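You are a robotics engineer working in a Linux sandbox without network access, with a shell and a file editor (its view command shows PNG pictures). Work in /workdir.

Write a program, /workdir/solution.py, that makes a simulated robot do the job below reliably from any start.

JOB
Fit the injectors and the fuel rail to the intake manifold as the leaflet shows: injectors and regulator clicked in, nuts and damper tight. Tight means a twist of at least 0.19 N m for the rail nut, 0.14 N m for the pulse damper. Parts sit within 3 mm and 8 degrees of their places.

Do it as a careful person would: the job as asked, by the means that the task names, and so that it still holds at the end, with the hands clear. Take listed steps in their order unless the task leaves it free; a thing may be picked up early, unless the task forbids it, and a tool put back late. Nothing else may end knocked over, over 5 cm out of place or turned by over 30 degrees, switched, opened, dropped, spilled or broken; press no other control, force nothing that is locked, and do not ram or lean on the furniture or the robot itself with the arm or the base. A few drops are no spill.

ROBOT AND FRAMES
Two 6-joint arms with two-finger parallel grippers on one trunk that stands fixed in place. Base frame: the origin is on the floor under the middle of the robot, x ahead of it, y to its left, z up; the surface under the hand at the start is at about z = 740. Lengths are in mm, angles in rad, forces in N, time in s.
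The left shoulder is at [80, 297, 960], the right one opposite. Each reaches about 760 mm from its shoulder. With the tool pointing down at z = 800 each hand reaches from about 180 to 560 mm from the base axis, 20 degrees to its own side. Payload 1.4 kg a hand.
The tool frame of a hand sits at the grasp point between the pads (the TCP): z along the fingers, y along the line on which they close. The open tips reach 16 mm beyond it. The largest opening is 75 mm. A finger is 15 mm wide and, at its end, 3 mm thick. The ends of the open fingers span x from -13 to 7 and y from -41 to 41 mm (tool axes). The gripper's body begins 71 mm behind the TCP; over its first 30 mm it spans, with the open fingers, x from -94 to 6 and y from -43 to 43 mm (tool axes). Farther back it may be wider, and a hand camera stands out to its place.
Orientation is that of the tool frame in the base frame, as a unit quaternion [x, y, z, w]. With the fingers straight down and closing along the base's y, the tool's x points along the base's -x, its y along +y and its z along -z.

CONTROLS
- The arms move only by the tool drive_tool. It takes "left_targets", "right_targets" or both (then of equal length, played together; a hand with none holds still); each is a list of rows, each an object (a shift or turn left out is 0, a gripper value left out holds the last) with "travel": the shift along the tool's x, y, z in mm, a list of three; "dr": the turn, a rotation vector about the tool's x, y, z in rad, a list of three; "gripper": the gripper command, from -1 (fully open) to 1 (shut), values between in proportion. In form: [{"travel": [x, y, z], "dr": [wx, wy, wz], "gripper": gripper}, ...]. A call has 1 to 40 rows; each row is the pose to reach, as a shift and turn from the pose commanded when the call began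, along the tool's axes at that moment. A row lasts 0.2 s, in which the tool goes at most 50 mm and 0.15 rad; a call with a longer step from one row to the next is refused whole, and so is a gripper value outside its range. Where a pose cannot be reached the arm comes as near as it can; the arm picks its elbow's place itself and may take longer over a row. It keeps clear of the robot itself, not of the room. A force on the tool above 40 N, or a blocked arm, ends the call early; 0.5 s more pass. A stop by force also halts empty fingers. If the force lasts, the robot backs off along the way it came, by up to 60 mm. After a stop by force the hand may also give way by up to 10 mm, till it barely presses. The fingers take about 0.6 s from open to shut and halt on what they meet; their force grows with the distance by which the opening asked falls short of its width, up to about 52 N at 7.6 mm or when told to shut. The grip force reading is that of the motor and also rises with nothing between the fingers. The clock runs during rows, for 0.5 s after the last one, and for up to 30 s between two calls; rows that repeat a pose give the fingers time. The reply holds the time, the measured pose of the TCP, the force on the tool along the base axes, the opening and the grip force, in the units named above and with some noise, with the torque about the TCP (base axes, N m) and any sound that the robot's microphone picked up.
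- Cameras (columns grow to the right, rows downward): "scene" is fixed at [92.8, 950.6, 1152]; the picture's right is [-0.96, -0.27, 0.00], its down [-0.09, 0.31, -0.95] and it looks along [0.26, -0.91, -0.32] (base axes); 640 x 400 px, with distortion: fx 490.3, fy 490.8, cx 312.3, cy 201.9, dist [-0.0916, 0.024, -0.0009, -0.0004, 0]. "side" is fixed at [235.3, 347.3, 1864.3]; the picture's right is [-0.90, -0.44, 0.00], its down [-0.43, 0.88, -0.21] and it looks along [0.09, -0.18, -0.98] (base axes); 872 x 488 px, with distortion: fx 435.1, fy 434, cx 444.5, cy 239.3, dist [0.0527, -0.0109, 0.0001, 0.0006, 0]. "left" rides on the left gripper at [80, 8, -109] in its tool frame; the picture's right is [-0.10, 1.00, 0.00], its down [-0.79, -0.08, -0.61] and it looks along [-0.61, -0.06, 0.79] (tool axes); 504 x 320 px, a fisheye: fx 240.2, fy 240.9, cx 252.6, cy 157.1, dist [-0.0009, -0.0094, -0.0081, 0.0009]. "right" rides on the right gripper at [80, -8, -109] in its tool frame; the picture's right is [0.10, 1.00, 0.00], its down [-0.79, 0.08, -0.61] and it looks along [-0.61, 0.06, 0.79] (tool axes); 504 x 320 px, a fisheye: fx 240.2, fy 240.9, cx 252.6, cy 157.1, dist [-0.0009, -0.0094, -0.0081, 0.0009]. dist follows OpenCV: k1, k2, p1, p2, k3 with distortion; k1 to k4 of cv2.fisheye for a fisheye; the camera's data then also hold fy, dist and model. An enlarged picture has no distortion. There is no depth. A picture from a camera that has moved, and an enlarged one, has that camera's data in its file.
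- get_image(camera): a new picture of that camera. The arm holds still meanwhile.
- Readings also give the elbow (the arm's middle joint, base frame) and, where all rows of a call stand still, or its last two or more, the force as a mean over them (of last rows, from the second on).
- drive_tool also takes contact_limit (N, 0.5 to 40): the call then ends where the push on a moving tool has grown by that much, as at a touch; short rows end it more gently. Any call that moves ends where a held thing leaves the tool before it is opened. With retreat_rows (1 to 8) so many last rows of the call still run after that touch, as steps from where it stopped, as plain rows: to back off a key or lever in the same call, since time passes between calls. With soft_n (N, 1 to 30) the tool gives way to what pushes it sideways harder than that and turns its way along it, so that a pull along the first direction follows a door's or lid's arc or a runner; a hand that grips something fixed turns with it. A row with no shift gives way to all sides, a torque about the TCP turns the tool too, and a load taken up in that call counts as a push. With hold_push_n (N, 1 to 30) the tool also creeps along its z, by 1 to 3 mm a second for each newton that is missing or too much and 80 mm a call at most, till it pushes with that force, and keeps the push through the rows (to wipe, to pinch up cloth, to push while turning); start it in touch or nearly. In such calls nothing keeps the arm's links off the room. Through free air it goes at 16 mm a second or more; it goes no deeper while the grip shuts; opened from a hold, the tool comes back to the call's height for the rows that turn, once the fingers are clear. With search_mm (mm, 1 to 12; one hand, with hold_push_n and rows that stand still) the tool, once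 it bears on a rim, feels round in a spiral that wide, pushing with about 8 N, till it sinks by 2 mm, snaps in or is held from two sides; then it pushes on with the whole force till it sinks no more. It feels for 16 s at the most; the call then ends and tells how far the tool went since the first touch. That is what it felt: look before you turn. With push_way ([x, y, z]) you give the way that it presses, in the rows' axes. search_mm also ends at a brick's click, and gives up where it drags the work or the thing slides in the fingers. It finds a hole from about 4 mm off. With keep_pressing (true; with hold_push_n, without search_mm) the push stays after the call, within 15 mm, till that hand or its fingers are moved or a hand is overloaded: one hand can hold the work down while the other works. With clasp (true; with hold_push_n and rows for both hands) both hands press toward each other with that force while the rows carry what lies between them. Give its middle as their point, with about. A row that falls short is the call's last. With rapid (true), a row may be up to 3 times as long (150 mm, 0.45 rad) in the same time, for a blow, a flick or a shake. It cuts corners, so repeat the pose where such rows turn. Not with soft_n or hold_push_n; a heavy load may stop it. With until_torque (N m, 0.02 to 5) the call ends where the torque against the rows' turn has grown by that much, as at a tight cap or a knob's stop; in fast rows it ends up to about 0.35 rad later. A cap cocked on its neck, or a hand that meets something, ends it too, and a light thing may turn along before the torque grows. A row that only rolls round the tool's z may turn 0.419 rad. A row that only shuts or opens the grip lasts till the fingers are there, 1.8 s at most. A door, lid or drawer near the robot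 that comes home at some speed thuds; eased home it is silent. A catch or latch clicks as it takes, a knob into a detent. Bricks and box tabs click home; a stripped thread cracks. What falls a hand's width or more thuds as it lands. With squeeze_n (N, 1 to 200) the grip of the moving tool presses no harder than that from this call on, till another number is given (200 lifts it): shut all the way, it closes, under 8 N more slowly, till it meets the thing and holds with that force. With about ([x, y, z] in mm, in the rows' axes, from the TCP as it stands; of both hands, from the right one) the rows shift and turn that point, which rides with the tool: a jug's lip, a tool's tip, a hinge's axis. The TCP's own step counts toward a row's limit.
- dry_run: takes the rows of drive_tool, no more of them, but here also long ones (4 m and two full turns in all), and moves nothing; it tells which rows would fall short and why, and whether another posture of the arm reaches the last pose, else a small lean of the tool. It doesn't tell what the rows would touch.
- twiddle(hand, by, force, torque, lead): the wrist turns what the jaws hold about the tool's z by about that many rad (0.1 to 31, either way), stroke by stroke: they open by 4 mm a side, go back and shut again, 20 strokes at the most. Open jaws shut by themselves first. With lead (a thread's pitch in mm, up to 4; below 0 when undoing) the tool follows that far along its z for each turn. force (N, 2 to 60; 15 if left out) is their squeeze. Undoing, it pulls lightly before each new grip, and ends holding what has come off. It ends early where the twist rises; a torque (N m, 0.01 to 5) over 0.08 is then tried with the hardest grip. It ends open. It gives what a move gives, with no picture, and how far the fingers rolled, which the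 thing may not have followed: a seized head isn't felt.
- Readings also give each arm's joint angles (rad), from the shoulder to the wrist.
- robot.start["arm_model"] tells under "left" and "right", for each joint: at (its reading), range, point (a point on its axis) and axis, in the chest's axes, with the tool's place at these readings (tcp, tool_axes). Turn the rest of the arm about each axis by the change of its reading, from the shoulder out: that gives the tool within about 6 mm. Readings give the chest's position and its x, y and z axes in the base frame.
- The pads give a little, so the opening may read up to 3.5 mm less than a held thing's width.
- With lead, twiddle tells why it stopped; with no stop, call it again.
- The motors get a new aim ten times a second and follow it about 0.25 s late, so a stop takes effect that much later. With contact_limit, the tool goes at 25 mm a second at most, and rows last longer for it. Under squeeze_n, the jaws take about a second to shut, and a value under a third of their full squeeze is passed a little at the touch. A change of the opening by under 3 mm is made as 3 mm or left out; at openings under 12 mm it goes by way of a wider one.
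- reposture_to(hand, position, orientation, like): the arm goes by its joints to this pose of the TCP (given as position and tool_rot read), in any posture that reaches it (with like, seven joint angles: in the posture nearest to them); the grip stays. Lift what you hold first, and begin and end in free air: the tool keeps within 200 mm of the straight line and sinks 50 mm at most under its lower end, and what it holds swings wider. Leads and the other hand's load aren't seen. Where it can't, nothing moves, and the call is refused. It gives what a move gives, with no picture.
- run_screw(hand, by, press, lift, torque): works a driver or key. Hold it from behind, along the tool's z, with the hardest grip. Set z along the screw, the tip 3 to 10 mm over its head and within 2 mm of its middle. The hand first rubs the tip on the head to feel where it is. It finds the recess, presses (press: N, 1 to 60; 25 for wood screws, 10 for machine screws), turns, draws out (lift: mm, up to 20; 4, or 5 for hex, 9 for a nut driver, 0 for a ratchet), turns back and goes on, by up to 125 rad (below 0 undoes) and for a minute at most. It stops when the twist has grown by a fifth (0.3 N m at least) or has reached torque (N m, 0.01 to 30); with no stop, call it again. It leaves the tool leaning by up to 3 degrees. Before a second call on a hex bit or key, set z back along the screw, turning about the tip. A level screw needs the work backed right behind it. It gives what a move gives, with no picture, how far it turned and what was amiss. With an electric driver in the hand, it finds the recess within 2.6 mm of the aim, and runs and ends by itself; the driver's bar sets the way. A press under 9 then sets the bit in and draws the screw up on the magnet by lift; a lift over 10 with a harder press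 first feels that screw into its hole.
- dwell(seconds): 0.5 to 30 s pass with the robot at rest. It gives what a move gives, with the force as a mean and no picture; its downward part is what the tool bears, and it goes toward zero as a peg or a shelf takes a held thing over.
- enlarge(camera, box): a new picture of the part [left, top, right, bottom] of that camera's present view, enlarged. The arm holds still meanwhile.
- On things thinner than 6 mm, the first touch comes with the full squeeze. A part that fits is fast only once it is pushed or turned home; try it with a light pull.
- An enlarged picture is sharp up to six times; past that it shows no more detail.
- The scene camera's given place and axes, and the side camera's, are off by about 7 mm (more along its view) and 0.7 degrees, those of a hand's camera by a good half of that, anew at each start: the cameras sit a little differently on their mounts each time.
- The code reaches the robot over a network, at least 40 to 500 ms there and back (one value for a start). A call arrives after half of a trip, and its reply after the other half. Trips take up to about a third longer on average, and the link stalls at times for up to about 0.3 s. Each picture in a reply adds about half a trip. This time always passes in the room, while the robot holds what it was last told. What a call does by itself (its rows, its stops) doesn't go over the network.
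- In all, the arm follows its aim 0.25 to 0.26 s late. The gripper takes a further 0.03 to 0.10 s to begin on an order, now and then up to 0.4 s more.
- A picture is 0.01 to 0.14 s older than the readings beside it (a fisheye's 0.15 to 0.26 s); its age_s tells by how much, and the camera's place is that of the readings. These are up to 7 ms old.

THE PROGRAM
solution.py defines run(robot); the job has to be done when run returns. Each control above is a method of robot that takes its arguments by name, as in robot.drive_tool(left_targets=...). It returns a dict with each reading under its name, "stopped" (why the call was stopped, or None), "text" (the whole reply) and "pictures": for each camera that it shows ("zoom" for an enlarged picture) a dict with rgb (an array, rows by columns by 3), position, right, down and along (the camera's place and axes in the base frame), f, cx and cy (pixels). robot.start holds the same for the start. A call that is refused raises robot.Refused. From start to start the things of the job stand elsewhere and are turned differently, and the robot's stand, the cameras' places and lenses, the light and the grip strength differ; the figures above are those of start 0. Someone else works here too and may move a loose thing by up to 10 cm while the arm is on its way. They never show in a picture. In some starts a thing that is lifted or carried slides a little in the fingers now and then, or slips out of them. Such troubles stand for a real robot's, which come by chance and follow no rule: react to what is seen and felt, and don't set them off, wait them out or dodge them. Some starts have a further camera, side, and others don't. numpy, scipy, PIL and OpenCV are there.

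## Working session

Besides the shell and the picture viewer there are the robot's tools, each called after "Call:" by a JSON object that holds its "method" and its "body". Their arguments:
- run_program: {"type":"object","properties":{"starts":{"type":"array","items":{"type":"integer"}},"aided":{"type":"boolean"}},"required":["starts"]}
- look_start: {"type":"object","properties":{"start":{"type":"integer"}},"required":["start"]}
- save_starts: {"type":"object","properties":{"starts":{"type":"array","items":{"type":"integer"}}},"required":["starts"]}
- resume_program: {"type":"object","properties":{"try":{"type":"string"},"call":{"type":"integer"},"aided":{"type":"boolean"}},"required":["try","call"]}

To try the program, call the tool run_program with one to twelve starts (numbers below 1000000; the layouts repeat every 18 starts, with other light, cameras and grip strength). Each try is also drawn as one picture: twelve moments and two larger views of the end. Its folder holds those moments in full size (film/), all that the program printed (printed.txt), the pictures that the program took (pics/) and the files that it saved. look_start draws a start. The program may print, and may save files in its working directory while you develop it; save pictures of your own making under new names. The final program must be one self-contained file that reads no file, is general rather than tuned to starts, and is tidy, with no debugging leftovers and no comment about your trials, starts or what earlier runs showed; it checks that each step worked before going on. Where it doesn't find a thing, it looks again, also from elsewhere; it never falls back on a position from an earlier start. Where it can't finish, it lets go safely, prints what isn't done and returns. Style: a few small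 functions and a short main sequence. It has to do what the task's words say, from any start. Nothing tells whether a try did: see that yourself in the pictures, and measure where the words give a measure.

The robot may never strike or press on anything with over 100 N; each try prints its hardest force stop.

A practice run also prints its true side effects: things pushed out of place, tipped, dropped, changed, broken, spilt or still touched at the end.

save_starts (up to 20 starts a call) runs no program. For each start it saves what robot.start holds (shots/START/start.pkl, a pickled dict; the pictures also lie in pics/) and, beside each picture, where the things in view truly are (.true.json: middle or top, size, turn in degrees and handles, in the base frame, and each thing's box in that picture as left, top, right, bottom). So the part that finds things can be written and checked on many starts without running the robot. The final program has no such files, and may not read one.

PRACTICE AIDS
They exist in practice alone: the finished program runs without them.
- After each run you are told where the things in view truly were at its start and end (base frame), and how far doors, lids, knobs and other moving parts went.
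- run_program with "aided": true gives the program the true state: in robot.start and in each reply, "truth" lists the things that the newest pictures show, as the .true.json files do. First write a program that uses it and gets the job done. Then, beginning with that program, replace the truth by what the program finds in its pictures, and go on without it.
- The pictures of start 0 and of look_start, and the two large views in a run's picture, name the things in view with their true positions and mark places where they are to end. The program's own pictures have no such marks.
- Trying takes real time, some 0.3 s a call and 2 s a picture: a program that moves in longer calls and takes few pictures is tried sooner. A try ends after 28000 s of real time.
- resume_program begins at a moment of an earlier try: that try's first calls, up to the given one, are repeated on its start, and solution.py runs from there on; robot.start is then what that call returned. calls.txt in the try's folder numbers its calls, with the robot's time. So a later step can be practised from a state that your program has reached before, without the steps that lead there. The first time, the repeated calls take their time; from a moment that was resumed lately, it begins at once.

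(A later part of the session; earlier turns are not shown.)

```bash
cd /workdir && wc -l src/*.py && cat build.sh && cat src/a_geometry.py src/b_models.py
```

```text
  250 src/a_geometry.py
  154 src/b_models.py
  138 src/c_view.py
  191 src/d_arm.py
  154 src/e_routes.py
  145 src/f_sight.py
  165 src/g_find.py
  212 src/h_survey.py
  158 src/i_plan.py
  169 src/j_handle.py
   75 src/k_screw.py
  126 src/l_job.py
   78 src/m_main.py
 2015 total
#!/bin/bash
cd /workdir
if [ -n "$1" ]; then cat src/*.py dev/tail_common.py "$@" > solution.py; else cat src/*.py > solution.py; fi
python3 -m py_compile solution.py && wc -l solution.py
"""Fits seals, injectors, spacers, fuel rail, nuts, regulator and damper to the intake manifold.

Lengths are in mm, angles in rad, and poses are 4 x 4 matrices in the base frame.
"""
import contextlib
import functools
import itertools

import cv2
import numpy as np
from scipy import ndimage
from scipy.spatial import ConvexHull
from scipy.spatial.transform import Rotation

# ---------------------------------------------------------------- geometry

X, Y, Z = np.eye(3)
TIP = 4.0
norm = np.linalg.norm


def unit(v):
    v = np.asarray(v, float)
    return v / np.maximum(norm(v, axis=-1, keepdims=True), 1e-9)


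def turn(vector):
    return cv2.Rodrigues(np.asarray(vector, float))[0]


def turns(axis, angles):
    """Turns about one axis, by each of the angles."""
    cross, a = np.cross(np.eye(3), axis), np.asarray(angles)[..., None, None]
    return np.eye(3) + np.sin(a) * cross + (1 - np.cos(a)) * (cross @ cross)


def turn_vector(rot):
    return Rotation.from_matrix(rot[..., :3, :3]).as_rotvec()


def pose(place=(0, 0, 0), rot=np.eye(3)):
    out = np.zeros(np.broadcast_shapes(np.shape(place)[:-1], np.shape(rot)[:-2]) + (4, 4))
    out[..., :3, :3], out[..., :3, 3], out[..., 3, 3] = rot, place, 1
    return out


def upright(place, yaw=0.0):
    return pose(place, turn(Z * yaw))


def inverse(t):
    return np.linalg.inv(t)


def apply(t, points):
    """The points, carried by a pose or by each of many."""
    shift = t[:3, 3] if t.ndim == 2 else t[..., None, :3, 3]
    return np.asarray(points, float) @ np.swapaxes(t[..., :3, :3], -1, -2) + shift


def shifted(t, shift):
    return pose(t[..., :3, 3] + shift, t[..., :3, :3])


def turned(t, vector, point):
    """The pose t, turned about a point of the frame that it is given in."""
    rot = turn(vector)
    return pose(point + rot @ (t[:3, 3] - point), rot @ t[:3, :3])


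def nudged(t, step):
    """The pose t, shifted and turned along its own axes."""
    return t @ pose(step[:3], turn(step[3:]))


def difference(a, b):
    """The shift and turn along a's axes that lead to b."""
    d = inverse(a) @ b
    return np.concatenate([d[..., :3, 3], turn_vector(d)], -1)


def frame(place, z_axis, x_hint):
    z_axis = unit(z_axis)
    x_axis = unit(x_hint - z_axis * (z_axis @ x_hint))
    return pose(place, np.c_[x_axis, np.cross(z_axis, x_axis), z_axis])


def angle(a, b):
    return float(np.arccos(np.clip(unit(a) @ unit(b), -1, 1)))


def wrap(a, period=2 * np.pi):
    return (a + period / 2) % period - period / 2


def yaw_of(t):
    return float(np.arctan2(t[1, 0], t[0, 0]))


def spaced(length, step):
    count = max(1, int(length / step))
    return (np.arange(count) + 0.5) / count


def grid(*axes):
    return np.stack(np.meshgrid(*axes, indexing="ij"), -1).reshape(-1, len(axes))


class Tube:
    """A cylinder or cone along the z of its own frame, with an optional bore."""

    def __init__(self, z0, z1, r0, r1=None, bore=0.0, at=np.eye(4), colour=None, edges="01s"):
        self.z0, self.z1, self.r0, self.r1 = z0, z1, r0, r0 if r1 is None else r1
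        self.bore, self.at, self.back, self.colour, self.edges = bore, at, inverse(at), colour, edges
        r = max(self.r0, self.r1)
        self.corners = apply(at, grid([-r, r], [-r, r], [z0, z1]))
        self.middle, self.reach = self.corners.mean(0), np.hypot((z1 - z0) / 2, r)

    def distance(self, points):
        p = apply(self.back, points)
        r, z = np.hypot(p[..., 0], p[..., 1]), p[..., 2]
        side = r - self.r0 - (self.r1 - self.r0) * np.clip((z - self.z0) / (self.z1 - self.z0), 0, 1)
        if self.bore:
            side = np.maximum(side, self.bore - r)
        end = np.maximum(self.z0 - z, z - self.z1)
        return np.minimum(np.maximum(side, end), 0) + np.hypot(np.maximum(side, 0), np.maximum(end, 0))

    def outline(self, eye, step):
        """Points and tangents of the rims (edges 0 and 1) and of the sides as the eye sees them (s)."""
        points, tangents = [np.zeros((0, 3))], [np.zeros((0, 3))]
        for key, z, outer in (("0", self.z0, self.r0), ("1", self.z1, self.r1)):
            for r in (outer, self.bore):
                if r and key in self.edges:
                    a = 2 * np.pi * spaced(max(2 * np.pi * round(r), 12 * step), step)
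                    points.append(np.c_[r * np.cos(a), r * np.sin(a), np.full(len(a), z)])
                    tangents.append(np.c_[-np.sin(a), np.cos(a), 0 * a])
        e = apply(self.back, eye)
        level = self.r0 + (self.r1 - self.r0) * (e[2] - self.z0) / (self.z1 - self.z0)
        if "s" in self.edges and abs(level) < np.hypot(e[0], e[1]):
            for sign in (-1, 1):
                a = np.arctan2(e[1], e[0]) + sign * np.arccos(level / np.hypot(e[0], e[1]))
                out = np.array([np.cos(a), np.sin(a), 0])
                p, q = out * self.r0 + Z * self.z0, out * self.r1 + Z * self.z1
                s = spaced(round(self.z1 - self.z0), step)[:, None]
                points.append(p + s * (q - p))
                tangents.append(unit(q - p) + 0 * s)
        return apply(self.at, np.vstack(points)), np.vstack(tangents) @ self.at[:3, :3].T


class Box:
    """A box between two corners in its own frame."""

    def __init__(self, low, high, at=np.eye(4), colour=None, edges="xyz"):
        self.half = (np.array(high, float) - low) / 2
        self.at = at @ pose(low + self.half)
        self.back, self.colour, self.edges = inverse(self.at), colour, edges
        self.corners = apply(self.at, grid(*np.c_[-self.half, self.half]))
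        self.middle, self.reach = self.at[:3, 3], norm(self.half)

    def distance(self, points):
        d = np.abs(apply(self.back, points)) - self.half
        return np.minimum(d.max(-1), 0) + norm(np.maximum(d, 0), axis=-1)

    def outline(self, eye, step):
        """Points and tangents of the edges along the named axes."""
        points, tangents = [np.zeros((0, 3))], [np.zeros((0, 3))]
        for k in ["xyz".index(key) for key in self.edges]:
            s = 2 * spaced(round(2 * self.half[k]), step) - 1
            for a, b in itertools.product((-1, 1), repeat=2):
                points.append(np.roll(np.c_[s, a + 0 * s, b + 0 * s], k, axis=1) * self.half)
                tangents.append(np.tile(np.eye(3)[k], (len(s), 1)))
        return apply(self.at, np.vstack(points)), np.vstack(tangents) @ self.at[:3, :3].T


class Hull:
    """The convex solid round some corners; its edges are the given pairs of them."""

    def __init__(self, corners, edges=(), colour=None):
        self.corners, self.edges, self.colour = np.array(corners, float), list(edges), colour
        self.planes = np.unique(ConvexHull(self.corners).equations.round(6), axis=0)
        self.middle = (self.corners.min(0) + self.corners.max(0)) / 2
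        self.reach = norm(self.corners - self.middle, axis=1).max()

    def distance(self, points):
        return (points @ self.planes[:, :3].T + self.planes[:, 3]).max(-1)

    def outline(self, eye, step):
        points, tangents = [np.zeros((0, 3))], [np.zeros((0, 3))]
        for p, q in (self.corners[list(pair)] for pair in self.edges):
            s = spaced(round(norm(q - p)), step)[:, None]
            points.append(p + s * (q - p))
            tangents.append(unit(q - p) + 0 * s)
        return np.vstack(points), np.vstack(tangents)


def hexagon(z0, z1, flats, colour=None):
    """A hexagonal prism with two of its corners on the x axis."""
    corners = [turn(Z * k * np.pi / 3) @ [flats / 3 ** 0.5, 0, z] for z in (z0, z1) for k in range(6)]
    return Hull(corners, [e for k in range(6) for e in ((k, k + 6), (k + 6, (k + 1) % 6 + 6))], colour)


class Shape(list):
    """The solids that a thing is made of. Its tips are the middles of balls in the ends of its thin rods."""

    def __init__(self, *solids):
        super().__init__(solids)
        self.boxes = np.array([[solid.corners.min(0), solid.corners.max(0)] for solid in solids])
        self.low, self.high = self.boxes[:, 0].min(0), self.boxes[:, 1].max(0)
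        self.middle, self.reach = (self.low + self.high) / 2, norm(self.high - self.low) / 2
        self.tips = np.reshape([apply(solid.at, Z * (solid.z1 - TIP)) for solid in solids
                                if isinstance(solid, Tube) and 2 < solid.r1 < 6], (-1, 3))

    def distance(self, points, limit=1e3):
        """How far the points lie outside, up to a limit."""
        out = np.full(len(points), float(limit))
        for solid, (low, high) in zip(self, self.boxes):
            near = np.flatnonzero(((points > low - limit) & (points < high + limit)).all(1))
            if len(near):
                out[near] = np.minimum(out[near], solid.distance(points[near]))
        return out

    def skin(self, step):
        """Points on the surface, about a step apart."""
        points = grid(*[np.linspace(a - 1, b + 1, int((b - a) / step) + 2) for a, b in zip(self.low, self.high)])
        points = points[np.abs(self.distance(points)) < 0.6 * step]
        for _ in range(4):
            away = np.transpose([self.distance(points + e) - self.distance(points - e) for e in np.eye(3) * 0.05])
            points = points - unit(away) * self.distance(points)[:, None]
        return points

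    def hides(self, points, eye):
        """Which of the points the shape hides from the eye; both are given in its frame."""
        out = np.zeros(len(points), bool)
        rays, length = unit(eye - points), norm(eye - points, axis=1)
        for solid in [self] + self:
            along = ((solid.middle - points) * rays).sum(1)
            miss = norm(points + along[:, None] * rays - solid.middle, axis=1)
            live = np.flatnonzero(~out & (miss < solid.reach) & (along > -solid.reach) & (along < length + solid.reach))
            if solid is self:
                if not len(live):
                    break
                continue
            gone = np.maximum(along[live] - solid.reach, 0.8)
            while len(live):
                d = solid.distance(points[live] + gone[:, None] * rays[live])
                out[live[d < -0.15]] = True
                gone = gone + np.maximum(d, 0.7 + 0.03 * np.minimum(gone, 50))
                keep = (d >= -0.15) & (gone < np.minimum(along[live] + solid.reach, length[live]))
                live, gone = live[keep], gone[keep]
        return out


# ---------------------------------------------------------------- the things, as solids

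TABLE = 740.0
TO_X, TO_Y, DOWN = pose(rot=turn(Y * np.pi / 2)), pose(rot=turn(-X * np.pi / 2)), turn(Y * np.pi)
PORTS = np.array([[0, y, 0] for y in (132.0, 44.0, -44.0, -132.0)])
STUDS = np.array([[26, y, 0] for y in (88.0, -88.0)])
SOCKET, NIPPLE = np.array([0, -161.0, 0]), np.array([0, 161.0, 0])
PORT_FLOOR, PORT_TOP, BOSS_TOP, STUD_TOP, BOARD_TOP = 42.5, 47.0, 97.0, 148.0, 26.0
PINCH = np.array([1.0, 0, 10.0])


@functools.lru_cache(maxsize=None)
def fingers(gap):
    tip = [[7, 0, 15.5], [7, 2.75, 15.5], [9.6, 6.7, -16], [7, 0, -16], [-5, 0, 15.5], [-5, 2.75, 15.5],
           [-23.4, 0.2, -8], [-15, 5.7, -16]]
    blade = [[7, 0, -16], [9.6, 6.7, -16], [12.6, 19.7, -52], [7, 2.2, -52], [-23.4, 0.2, -8], [-41.6, 1.6, -28],
             [-50, 8, -52], [-50, 12, -52]]
    root = [[-41, 2, -29], [-41, 7, -30], [-93, 3, -51], [-93, 16, -52], [-93, 3, -63], [-93, 22, -63], [7, 3, -63],
            [10, 23, -63], [7, 3, -52], [10, 20, -52]]
    pieces = (tip, [(0, 1), (1, 2), (0, 4), (4, 6)]), (blade, [(1, 2), (4, 5)]), (root, [])
    return Shape(*[Hull((corners + Y * (gap / 2 + 0.2)) * [1, side, 1], edges)
                   for corners, edges in pieces for side in (1, -1)], Box([-95, -44, -88], [12, 44, -63], edges=""))


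HAND_BODY = Shape(Tube(-195, -88, 29, at=pose([-43, 0, 0])), Box([-126, -29, -205], [-70, 29, -150]),
                  Box([-20, -9, -124], [80, 9, -116]), Box([75, -19, -133], [101, 19, -107]))
STAND = Shape(Box([-70, -432, 700], [170, 432, 865]), Tube(865, 1900, 45, at=pose([0, 0, 0])))


class Kind:
    """What is known of a kind of thing.

    It is gripped across its spine's z at one of the stations (height, width), from one of so many sides.
    Twins are the turns that leave it as it is; rests are the poses in which it lies on a level.
    """

    def __init__(self, name, *solids, stations=(), sides=1, spine=np.eye(4), twins=(np.eye(4),), rests=(np.eye(4),),
                 squeeze=200):
        self.name, self.shape, self.squeeze = name, Shape(*solids), squeeze
        self.stations, self.sides, self.spine = stations, sides, spine
        self.twins, self.rests = np.array(twins), rests
        self.colour = next((solid.colour for solid in solids if solid.colour), None)

    def paint(self):
        """Some points within the parts that have the kind's colour."""
        painted = Shape(*[solid for solid in self.shape if solid.colour])
        points = np.random.default_rng(0).uniform(painted.low, painted.high, (4000, 3))
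        return points[painted.distance(points) < 0][:50]

    def skin(self):
        return self.shape.skin(np.clip(self.shape.reach / 7, 4, 12))


def spun(count):
    return pose(rot=turns(Z, np.arange(count) * 2 * np.pi / count))


def either_way_up(height):
    return np.concatenate([spun(24), spun(24) @ pose(Z * height, DOWN)])


def lying(height, slope=0.0, roll=0.0):
    """The pose of a thing whose z points along x and rises by the slope."""
    return pose(Z * height, turn(Y * (np.pi / 2 - slope)) @ turn(Z * roll))


MANIFOLD = Kind(
    "manifold",
    Box([-40, -196, 0], [148, 196, 5], edges="xy"), Box([-39.5, -60.4, 5], [-23.7, 60.4, 5.3], edges="xy"),
    Box([-21, -169, 5], [21, 169, 37], edges=""), Tube(-182, 150, 30, at=pose([112, 0, 37.6]) @ TO_Y, edges=""),
    *[Tube(37, PORT_TOP, 16.5, bore=11.5, at=pose(p), edges="1") for p in PORTS],
    *[Tube(0, 95, 15, at=frame(p + Z * 21, [100, -0.12 * p[1], 15], Z), edges="") for p in PORTS],
    *[Tube(45, BOSS_TOP, 12.5, 10.5, at=pose(p), edges="1s") for p in STUDS],
    *[Tube(BOSS_TOP, STUD_TOP - 1, 3.9, at=pose(p), edges="s") for p in STUDS],
    *[Tube(STUD_TOP - 1, STUD_TOP, 3.9, 2.9, at=pose(p), edges="1") for p in STUDS],
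    *[Tube(5, 9.5, 5.5, at=pose([x, y, 0]), edges="1") for x in (-29, 137) for y in (-185, 185)])
SEAL_BOARD = Kind(
    "seal board", Box([-105, -65, 0], [105, 65, BOARD_TOP], colour="wood"),
    *[Tube(20, BOARD_TOP, 5.5, at=pose([x, y, 0]), edges="1") for x in (-10, 62) for y in (-32, 32)])
FITTINGS_BOARD = Kind(
    "fittings board", Box([-105, -75, 0], [105, 75, BOARD_TOP], colour="wood"),
    Tube(20, BOARD_TOP, 5.5, at=pose([70, 43, 0]), edges="1"))
RAIL_REST = Kind("rail rest", Box([-24, -110, 0], [24, 110, 8], colour="wood"),
                 *[Box([-20, y - 18, 8], [20, y + 18, 28], colour="wood") for y in (-88, 88)], twins=spun(2))
LEAFLET = Kind("leaflet", Box([0, -215, 0], [2, 215, 305], at=pose(rot=turn(Y * 0.45)), colour="white", edges="yz"))
DRIVER = Kind("nut driver", Tube(0, 30, 8, edges=""), Tube(30, 106, 14, colour="yellow", edges="1s"), twins=spun(24))
SEAL = Kind(
    "seal", Tube(0.8, 12.2, 11, bore=5.1, colour="orange"), Tube(0, 13, 10.2, bore=5.9, colour="orange", edges="01"),
    stations=[(13, 22), (10, 22)], twins=either_way_up(13), rests=[np.eye(4), lying(11)], squeeze=6)
SPACER = Kind(
    "spacer", Tube(0, 34, 9.3, bore=5.1, colour="black"),
    stations=[(27, 18.6), (19, 18.6)], twins=either_way_up(34), rests=[np.eye(4), lying(9.3)])
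NUT = Kind(
    "nut", Tube(0, 1.2, 8.5, colour="gold", edges="1"), hexagon(1.2, 10, 13, "gold"), Tube(9, 10, 4.15, edges="1"),
    stations=[(10.5, 13)], twins=spun(6), rests=[np.eye(4), pose(Z * 10, DOWN), lying(8.3, -0.22, np.pi / 6)])
DAMPER = Kind(
    "damper", Tube(0, 10, 10.5, edges=""), Tube(10, 11.7, 14.3, 15.7, edges=""), Tube(11.7, 23.3, 15.7),
    Tube(23.3, 25, 15.7, 14.3, edges=""), Tube(25, 28.3, 7.7, colour="dark", edges="0s"), Tube(28.3, 30, 7.7, 6.5, edges="1s"),
    stations=[(20, 31.4)], twins=spun(24), rests=[np.eye(4), pose(Z * 30, DOWN), lying(15.7)])
INJECTOR = Kind(
    "injector", Tube(0, 1.2, 3.3, 4.4, edges="0"), Tube(1.2, 19.7, 4.4, edges="s"), Tube(19.7, 34.2, 8.1, edges="0s"),
    Tube(34.2, 62.8, 10, colour="green"), Tube(62.8, 72.3, 5.2, edges="s"), Tube(72.3, 75.8, 5.5),
    Tube(75.8, 80, 5.2, 3.5, edges="1s"),
    Box([-5.6, -7.6, 0], [5.6, 7.6, 26.5], at=pose(Z * 43.3, turn(-Y * 1.14)), colour="green"),
    stations=[(27, 16.2), (40, 20), (56, 20), (72, 11)], sides=16,
    rests=[lying(10, 0, side * 1.47) for side in (1, -1)])
REGULATOR = Kind(
    "regulator", Tube(0, 1, 3.9, 4.9, edges="0"), Tube(1, 10.2, 4.9, colour="gold", edges="s"),
    Tube(10.2, 12.75, 12.8, 15.2, edges="01s"), Tube(12.75, 21.1, 15.2, colour="gold", edges="s"),
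    Tube(21.1, 25, 17.5, colour="gold"), Tube(25, 40.5, 14.2, colour="gold", edges="1s"),
    Tube(40.5, 43, 14.2, 11.4, edges="1s"), Tube(10, 32.5, 2.4, at=pose(Z * 36.4) @ TO_X, colour="gold", edges="1s"),
    stations=[(23, 35), (35, 28.4)], sides=16,
    rests=[lying(23, -0.23, roll) for roll in np.linspace(1.2, 2 * np.pi - 1.2, 9)] + [pose(Z * 43, DOWN)])
RAIL = Kind(
    "rail", Box([-9.7, -180, 15.8], [9.7, 180, 32.6], colour="red", edges="z"),
    Box([-8.5, -180, 14.6], [8.5, 180, 33.8], colour="red", edges="x"),
    *[Tube(-180, 180, 1.2, at=pose(p) @ TO_Y, colour="red", edges="s") for p in grid([-8.5, 8.5], [0], [15.8, 32.6])],
    *[Box(p + [-16.3, -13, 28.5], p + [13.2, 13, 33.8], colour="red") for p in STUDS],
    *[Tube(28.5, 33.8, 4.7, at=pose(p), edges="1") for p in STUDS],
    *[Tube(0, 14.6, 9.6, at=pose(p), colour="red", edges="0s") for p in PORTS],
    Tube(33.8, 45, 9.8, bore=5.5, at=pose(SOCKET), edges="1s"),
    Tube(33.8, 37.1, 9, at=pose(NIPPLE), edges="1s"), Tube(37.1, 47, 4.7, at=pose(NIPPLE), edges=""),
    stations=[(y, 20) for y in (0, -18, 18)], sides=4, spine=pose(Z * 24) @ TO_Y,
    rests=[pose(Z * 14), np.eye(4), pose(Z * 10, turn(-Y * np.pi / 2))])


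class Thing:
    """A thing in the room. While an arm holds it, hold is its pose in that tool's frame.

    Sunk is how far it must rise to be out of its seat.
    """

    def __init__(self, kind, at):
        self.kind, self.shape, self.rest = kind, kind.shape, at
        self.arm, self.hold, self.seat, self.fitted, self.sunk = None, None, None, False, 0.0

    @property
    def at(self):
        return self.arm.at @ self.hold if self.arm else self.rest

    @property
    def middle(self):
        return apply(self.at, self.shape.middle)

    def put(self, at):
        """Takes note that the thing is seen at a pose."""
        if self.arm:
            self.arm.at = at @ inverse(self.hold)
        else:
            self.rest = at
```

```bash
cd /workdir && cat src/c_view.py src/d_arm.py
```

```text
# ---------------------------------------------------------------- pictures

# An edge of a strongly coloured part shows that colour on one side: these weigh red, green and blue for it.
PAINTS = {"orange": [0.85, -0.3, -0.55], "green": [-0.85, 1.4, -0.55], "red": [1.0, -0.9, -0.1]}


class View:
    """A picture with its lens and the camera's pose (x right, y down, z along the view)."""

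    def __init__(self, picture):
        self.rgb = np.ascontiguousarray(picture["rgb"])
        self.model = picture.get("model", "pinhole")
        self.dist = np.asarray(picture.get("dist", np.zeros(5)), float)
        self.focal = np.array([picture["f"], picture.get("fy", picture["f"])], float)
        self.centre = np.array([picture["cx"], picture["cy"]], float)
        self.size = np.array(self.rgb.shape[1::-1])
        self.given = frame(picture["position"], picture["along"], np.asarray(picture["right"], float))
        self.at = self.given
        self.smooth = cv2.GaussianBlur(np.log(self.rgb.astype(np.float32) + 12), (0, 0), 0.8)

    def pixels(self, local):
        """Where points given in the camera's frame show."""
        k, flat, z = self.dist, local[..., :2], local[..., 2:]
        r = np.maximum(norm(flat, axis=-1, keepdims=True), 1e-9)
        if self.model == "fisheye":
            a = np.minimum(np.arctan2(r, z), 1.45)
            return flat / r * a * np.polyval([k[3], k[2], k[1], k[0], 1], a * a) * self.focal + self.centre
        flat = flat / np.maximum(z, 0.2 * r)
        r2 = np.minimum((flat ** 2).sum(-1, keepdims=True), 2.0)
        skew = 2 * flat * (flat @ k[[3, 2]])[..., None] + r2 * k[[3, 2]]
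        return (flat * (1 + k[0] * r2 + k[1] * r2 ** 2) + skew) * self.focal + self.centre

    def project(self, points):
        return self.pixels(apply(inverse(self.at), points))

    def rays(self, pixels):
        flat = (np.asarray(pixels, float).reshape(-1, 1, 2) - self.centre) / self.focal
        if self.model == "fisheye":
            flat = cv2.fisheye.undistortPoints(flat, np.eye(3), self.dist)
        else:
            flat = cv2.undistortPoints(flat, np.eye(3), self.dist)
        return unit(np.c_[flat[:, 0], np.ones(len(flat))]) @ self.at[:3, :3].T

    def on_level(self, pixels, z):
        rays = self.rays(pixels)
        return self.at[:3, 3] + rays * ((z - self.at[2, 3]) / np.minimum(rays[:, 2:], -1e-3))

    def inside(self, pixels, margin=0):
        ok = ((pixels >= margin) & (pixels <= self.size - 1 - margin)).all(-1)
        if self.model == "fisheye":
            ok &= norm(pixels - self.centre, axis=-1) < 0.485 * self.size[0] - margin
        return ok


def sample(image, pixels):
    p = pixels.astype(np.float32)
    return cv2.remap(image, p[..., 0], p[..., 1], cv2.INTER_LINEAR, borderMode=cv2.BORDER_REPLICATE)


class Outline:
    """The edges of a shape that a view shows, as points. The shape's pose is given in the camera's frame."""

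    def __init__(self, view, shape, local, screens=(), step=None):
        self.view, self.shape, self.eye = view, shape, inverse(local)[:3, 3]
        parts = [solid.outline(self.eye, step or np.clip(shape.reach / 40, 0.7, 2.5)) for solid in shape]
        points, tangents = (np.vstack([part[i] for part in parts]) for i in (0, 1))
        index = np.flatnonzero(view.inside(view.pixels(apply(local, points)), 3))
        for screen, at in [(shape, local), *screens]:
            if len(index):
                back = inverse(at)
                index = index[~screen.hides(apply(back @ local, points[index]), back[:3, 3])]
        self.points, self.tangents = points[index], tangents[index]
        self.paint = np.repeat([PAINTS.get(solid.colour, 0 * X) for solid in shape], [len(part[0]) for part in parts], 0)[index]
        self.scale = view.focal[0] / norm(self.points - self.eye, axis=1)
        self.place(local)

    def holds_for(self, local):
        return angle(inverse(local)[:3, 3] - self.shape.middle, self.eye - self.shape.middle) < 0.03

    def place(self, local):
        self.origin = self.view.pixels(apply(local, self.points))
        self.along = unit(self.view.pixels(apply(local, self.points + 0.1 * self.tangents)) - self.origin)
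        self.normal = self.along[:, ::-1] * [1, -1]

    def moved(self, local):
        return ((self.view.pixels(apply(local, self.points)) - self.origin) * self.normal).sum(-1)

    def search(self, span):
        """For each point, the picture's edges within a span: their offsets and strengths, and how sharply to aim."""
        if not len(self.points):
            return np.zeros((0, 4)), np.zeros((0, 4)), np.zeros(0)
        span = np.clip(span * np.median(self.scale), 3, 60)
        steps = np.arange(-int(span) - 2, int(span) + 3)
        line = self.origin[:, None] + steps[None, :, None] * self.normal[:, None]
        profile = sum(sample(self.view.smooth, line + k * self.along[:, None]) for k in (-1.5, 0, 1.5)) / 3
        slope = norm(profile[:, 2:] - profile[:, :-2], axis=-1) * self.view.inside(line[:, 1:-1], 1)
        before, here, after = slope[:, :-2], slope[:, 1:-1], slope[:, 2:]
        tinge = ndimage.maximum_filter1d(((profile - self.view.arm.grey) * self.paint[:, None]).sum(-1), 7)[:, 2:-2]
        painted = np.where(self.paint.any(1)[:, None], np.clip(tinge / 0.2 - 0.5, 0.05, 1), 1)
        peaks = np.where((here > before) & (here >= after), here * painted, 0)
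        exact = steps[2:-2] + 0.5 * (before - after) / np.minimum(before - 2 * here + after, -1e-6)
        best = np.argsort(-peaks, axis=1)[:, :4]
        peaks = np.take_along_axis(peaks, best, 1)
        strength = peaks ** 2 / (peaks ** 2 + 0.15 ** 2) * np.sqrt(peaks / (peaks[:, :1] + 1e-6))
        return np.take_along_axis(exact, best, 1) * (peaks > 0), strength, np.full(len(peaks), max(span / 5.5, 0.75))


def fit(place, spread, spans, start=None):
    """Adjusts numbers, which are zero give or take their spread, till shapes lie on the pictures' edges.

    place(numbers) lists (view, shape, its pose in the camera's frame, what may hide it). Edges are sought
    within each of the spans in turn. Returns the numbers, their covariance and the outlines, each with
    the sureness of its points.
    """
    spread, eye = np.asarray(spread, float), np.eye(len(spread))
    x, outlines = np.zeros(len(spread)) if start is None else start / spread, itertools.repeat(None)
    for span in spans:
        items = place(x * spread)
        outlines = [old if old and old.holds_for(item[2]) else Outline(*item) for old, item in zip(outlines, items)]
        for outline, item in zip(outlines, items):
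            outline.place(item[2])
        offset, strength, sharp = (np.concatenate(column) for column in zip(*[o.search(span) for o in outlines]))
        varied = np.array([[item[2] for item in place((x + e) * spread)] for e in eye * 1e-3])
        slope = np.hstack([outline.moved(varied[:, i]) for i, outline in enumerate(outlines)]).T * 1e3
        play, move = 0.2 * np.concatenate([outline.scale for outline in outlines]), np.zeros(len(x))
        for width in np.geomspace(2.6, 1, 10)[:, None] * sharp:
            gap = offset - (slope @ move)[:, None]
            share = strength * np.exp(-0.5 * (gap / width[:, None]) ** 2)
            sure = share.sum(1) / (share.sum(1) + 0.15)
            weight = 0.5 * sure / (width ** 2 + play ** 2)
            stiffness = slope.T @ (slope * weight[:, None]) + eye
            move += np.linalg.solve(stiffness, slope.T @ (weight * (share * gap).sum(1) / (share.sum(1) + 1e-9)) - x - move)
        x = x + move
    for outline, part in zip(outlines, np.split(sure, np.cumsum([len(outline.points) for outline in outlines]))):
        outline.sure = part
    return x * spread, np.linalg.inv(stiffness) * np.outer(spread, spread), outlines


# ---------------------------------------------------------------- arms

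LINKS, BEND, TCP = np.array([264.0, 252.2, 73.7]), 0.2404, np.array([43.0, 0, 167.0])
LOW = np.array([-2.5, -1.536, 0.035, -1.536, -1.536, -2.059])
HIGH = np.array([2.5, 2.059, 3.054, 1.536, 1.536, 2.059])
# An arm's lasting errors (its shoulder's pose, its joints' zeros, its hand's pose), and those that change as it moves.
ERRORS = np.r_[[12] * 3, [0.02] * 3, [0.015] * 3, [0.06] * 3, [1.5] * 3, [0.007] * 3]
WANDER = np.r_[[1.3] * 3, [0.005] * 3]
STIFFNESS, FLEX = np.array([300e3, 370e3, 370e3, 11e3, 11e3, 11e3]), 0.22


class Trouble(Exception):
    """A step has not worked out."""


class Lost(Trouble):
    """A thing has to be laid down, if it is held, and looked for anew."""

    def __init__(self, thing, why="is not where it was"):
        super().__init__(f"the {thing.kind.name} {why}")
        self.thing = thing


def chain(q):
    """The joints' places and the tool's pose, from the shoulder's axis, at the joint angles q."""
    yaw, slopes = turns(Z, q[..., 0]), np.cumsum(q[..., 1:4], -1) - [0, BEND, 0]
    steps = np.stack([np.sin(slopes), 0 * slopes, np.cos(slopes)], -1) * LINKS[:, None]
    points = (np.cumsum(steps, -2) + 20 * X) @ np.swapaxes(yaw, -1, -2)
    rot = yaw @ turns(Y, slopes[..., 2]) @ turns(X, q[..., 4]) @ turns(Z, q[..., 5])
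    return points, pose(points[..., 2, :] + rot @ TCP, rot)


def joint_angles(tool):
    """The angles that bring the tool there; the arm is straight where that is too far."""
    wrist = tool[..., :3, 3] - tool[..., :3, :3] @ TCP
    yaw = np.arctan2(wrist[..., 1], wrist[..., 0])
    rot = turns(Z, -yaw) @ tool[..., :3, :3]
    slope = wrap(np.arctan2(rot[..., 0, 2], rot[..., 2, 2]) - 2.3) + 2.3
    out = np.hypot(wrist[..., 0], wrist[..., 1]) - 20 - LINKS[2] * np.sin(slope)
    up = wrist[..., 2] - LINKS[2] * np.cos(slope)
    elbow = np.arccos(np.clip((out ** 2 + up ** 2 - LINKS[0] ** 2 - LINKS[1] ** 2) / (2 * LINKS[0] * LINKS[1]), -1, 1))
    shoulder = np.arctan2(out, up) - np.arctan2(LINKS[1] * np.sin(elbow), LINKS[0] + LINKS[1] * np.cos(elbow))
    return np.stack([yaw, shoulder, elbow + BEND, slope - shoulder - elbow - BEND,
                     np.arcsin(np.clip(-rot[..., 1, 2], -1, 1)), np.arctan2(rot[..., 1, 0], rot[..., 1, 1])], -1)


def leeway(q):
    """How far the joints are from their stops, and the arm from being straight."""
    straight = (q[..., 2] - BEND - 0.15) / 2
    return np.minimum(np.minimum(np.minimum(q - LOW, HIGH - q).min(-1), straight), 1.3 - np.abs(q[..., 4]))


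class Arm:
    """An arm with its camera. It learns how its true pose differs from the readings."""

    def __init__(self, robot, side, things):
        self.robot, self.side, self.things, self.sign = robot, side, things, 1 if side == "left" else -1
        self.shoulder = pose([60, 300 * self.sign, 960])
        self.error, self.doubt, self.wander = np.zeros(len(ERRORS)), np.diag(ERRORS ** 2), np.zeros(6)
        self.other, self.load, self.grey, self.mishaps = None, None, np.zeros(3), []
        self.note(robot.start)
        self.whole = View(robot.start["pictures"][side])
        self.mount = self.given_mount = inverse(self.read) @ self.whole.given

    def note(self, reply):
        self.reply, self.gap = reply, reply[self.side + "_finger_gap"]
        self.force, self.moment = (np.array(reply[self.side + key]) for key in ("_force", "_moment"))
        self.set_read(pose(reply[self.side + "_position"], Rotation.from_quat(reply[self.side + "_tool_rot"]).as_matrix()))
        return reply

    def set_read(self, read):
        self.read, self.q = read, joint_angles(inverse(self.shoulder) @ read)
        self.at = self.tool(self.q)

    def base(self):
        return nudged(self.shoulder, self.error[:6])

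    def tool(self, q, error=None):
        """The tool's true pose where the joints read q."""
        e = self.error if error is None else error
        return nudged(nudged(self.shoulder, e[:6]) @ chain(q + e[6:12])[1], e[12:] + self.wander)

    def angles(self, tools):
        """What the joints read where the tool truly has these poses."""
        hand = nudged(np.eye(4), self.error[12:] + self.wander)
        return joint_angles(inverse(self.base()) @ tools @ inverse(hand)) - self.error[6:12]

    def slope(self):
        """How the camera's pose changes with each error."""
        here = self.at @ self.mount
        return np.array([difference(here, self.tool(self.q, self.error + e) @ self.mount) / e.sum()
                         for e in np.diag(ERRORS * 1e-3)]).T

    def root(self):
        """The camera's pose is off by this matrix times standard numbers."""
        slope = self.slope()
        return 1.5 * np.linalg.cholesky(slope @ self.doubt @ slope.T + np.diag(WANDER ** 2))

    def learn(self, camera, doubt):
        """Takes in a measured pose of the camera. What the lasting errors leave open holds only nearby."""
        before, noise, self.wander = self.error, doubt + np.diag(WANDER ** 2), np.zeros(6)
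        for _ in range(3):
            self.at = self.tool(self.q)
            slope = self.slope()
            gain = self.doubt @ slope.T @ np.linalg.inv(slope @ self.doubt @ slope.T + noise)
            self.error = before + gain @ (difference(self.at @ self.mount, camera) + slope @ (self.error - before))
        self.doubt = self.doubt - gain @ slope @ self.doubt + np.diag((0.005 * ERRORS) ** 2)
        for _ in range(2):
            self.wander = self.wander + difference(self.tool(self.q), camera @ inverse(self.mount))
        self.at = self.tool(self.q)

    def forget(self, q):
        """Lets the error that holds only nearby fade for a move to the angles q."""
        self.wander = self.wander * np.exp(-(norm(q - self.q) / 0.7) ** 2)
        self.at = self.tool(self.q)

    def drive(self, path, **options):
        """Plays the joint angles of a path as rows; tells whether the call was stopped."""
        steps = difference(self.read, self.shoulder @ chain(np.asarray(path))[1])
        rows = [dict(travel=step[:3].tolist(), dr=step[3:].tolist()) for step in steps]
        return self.note(self.robot.drive_tool(**{self.side + "_targets": rows}, **options))["stopped"]

    def follow(self, path, pace=1.0):
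        """Goes through a dense path of joint angles in free air."""
        reads = self.shoulder @ chain(path)[1]
        steps = difference(reads[:-1], reads[1:])
        rows = np.r_[0, np.cumsum(np.maximum(norm(steps[:, :3], axis=1) / 38, norm(steps[:, 3:], axis=1) / 0.115))] / pace
        marks = np.linspace(0, max(rows[-1] - 0.2, 0), int(rows[-1]) + 2)[1:]
        marks = np.r_[marks, rows[-1]] if rows[-1] > 0.4 else rows[-1:]
        path = np.transpose([np.interp(marks, rows, column) for column in path.T])
        for chunk in np.array_split(path, len(path) // 20 + 1):
            before = norm(self.force)
            if self.drive(chunk) or norm(self.force) > max(before, 24):
                raise Trouble(f"the {self.side} arm was stopped on its way")

    def line(self, target):
        step = difference(self.at, target)
        return self.angles(np.array([nudged(self.at, step * s) for s in np.linspace(0, 1, 12)]))

    def slide(self, target, pace=1.0, within=None):
        """Goes straight to a pose, then corrects till it is within so many mm."""
        self.follow(self.line(target), pace)
        if within:
            self.settle(target, within)

    def settle(self, target, within):
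        for _ in range(4):
            miss = difference(self.at, target)
            if norm(miss[:3]) < within and norm(miss[3:]) < within / 60:
                return
            self.follow(self.line(target))

    def push(self, force, seconds=1.0, **options):
        """Creeps straight down, by about a mm a second for each newton that is missing."""
        rows = {self.side + "_targets": [{}] * int(np.clip(seconds * 5, 2, 40))}
        self.note(self.robot.drive_tool(**rows, hold_push_n=force, push_way=(-self.at[2, :3]).tolist(), **options))

    def press(self, point, force):
        """Presses straight down at a point for a moment; tells whether it snapped.

        Each soft joint is aimed as far beyond its place as it gives way under that force.
        """
        local = apply(inverse(self.at), point)
        levers = np.array([apply(self.tool(self.q + e), local)[2] - point[2] for e in np.eye(6) * 1e-4]) * 1e4
        beyond = self.angles(shifted(self.at, -Z * FLEX * force)) - self.q - force * levers / STIFFNESS
        self.drive(self.q + np.outer(np.interp(range(1, 18), [0, 8, 12, 17], [0, 1, 1, 0]), beyond))
        return "heard: snap" in self.reply["text"]

    def jaws(self, gap, squeeze=200):
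        rows = [dict(gripper=float(np.clip(1 - gap / 37.5, -1, 1)))]
        self.note(self.robot.drive_tool(**{self.side + "_targets": rows}, squeeze_n=squeeze))

    def rest(self, seconds=0.5):
        self.note(self.robot.dwell(seconds=seconds))

    def picture(self, point=None, size=None):
        """The camera's whole picture, or the enlarged part that is size mm wide at a point."""
        if point is None:
            view = self.whole = View(self.robot.get_image(camera=self.side)["pictures"][self.side])
        else:
            local = apply(inverse(self.at @ self.mount), point)
            half = np.clip(self.whole.focal[0] * size / 2 / norm(local), 42, 150)
            middle = np.clip(self.whole.pixels(local), half, self.whole.size - half)
            box = np.r_[middle - half, middle + half].round().astype(int).tolist()
            view = View(self.robot.enlarge(camera=self.side, box=box)["pictures"]["zoom"])
        self.set_read(view.given @ inverse(self.given_mount))
        view.at, view.arm = self.at @ self.mount, self
        view.hand = [(fingers(round(self.gap)), inverse(self.mount))]
        return view
```

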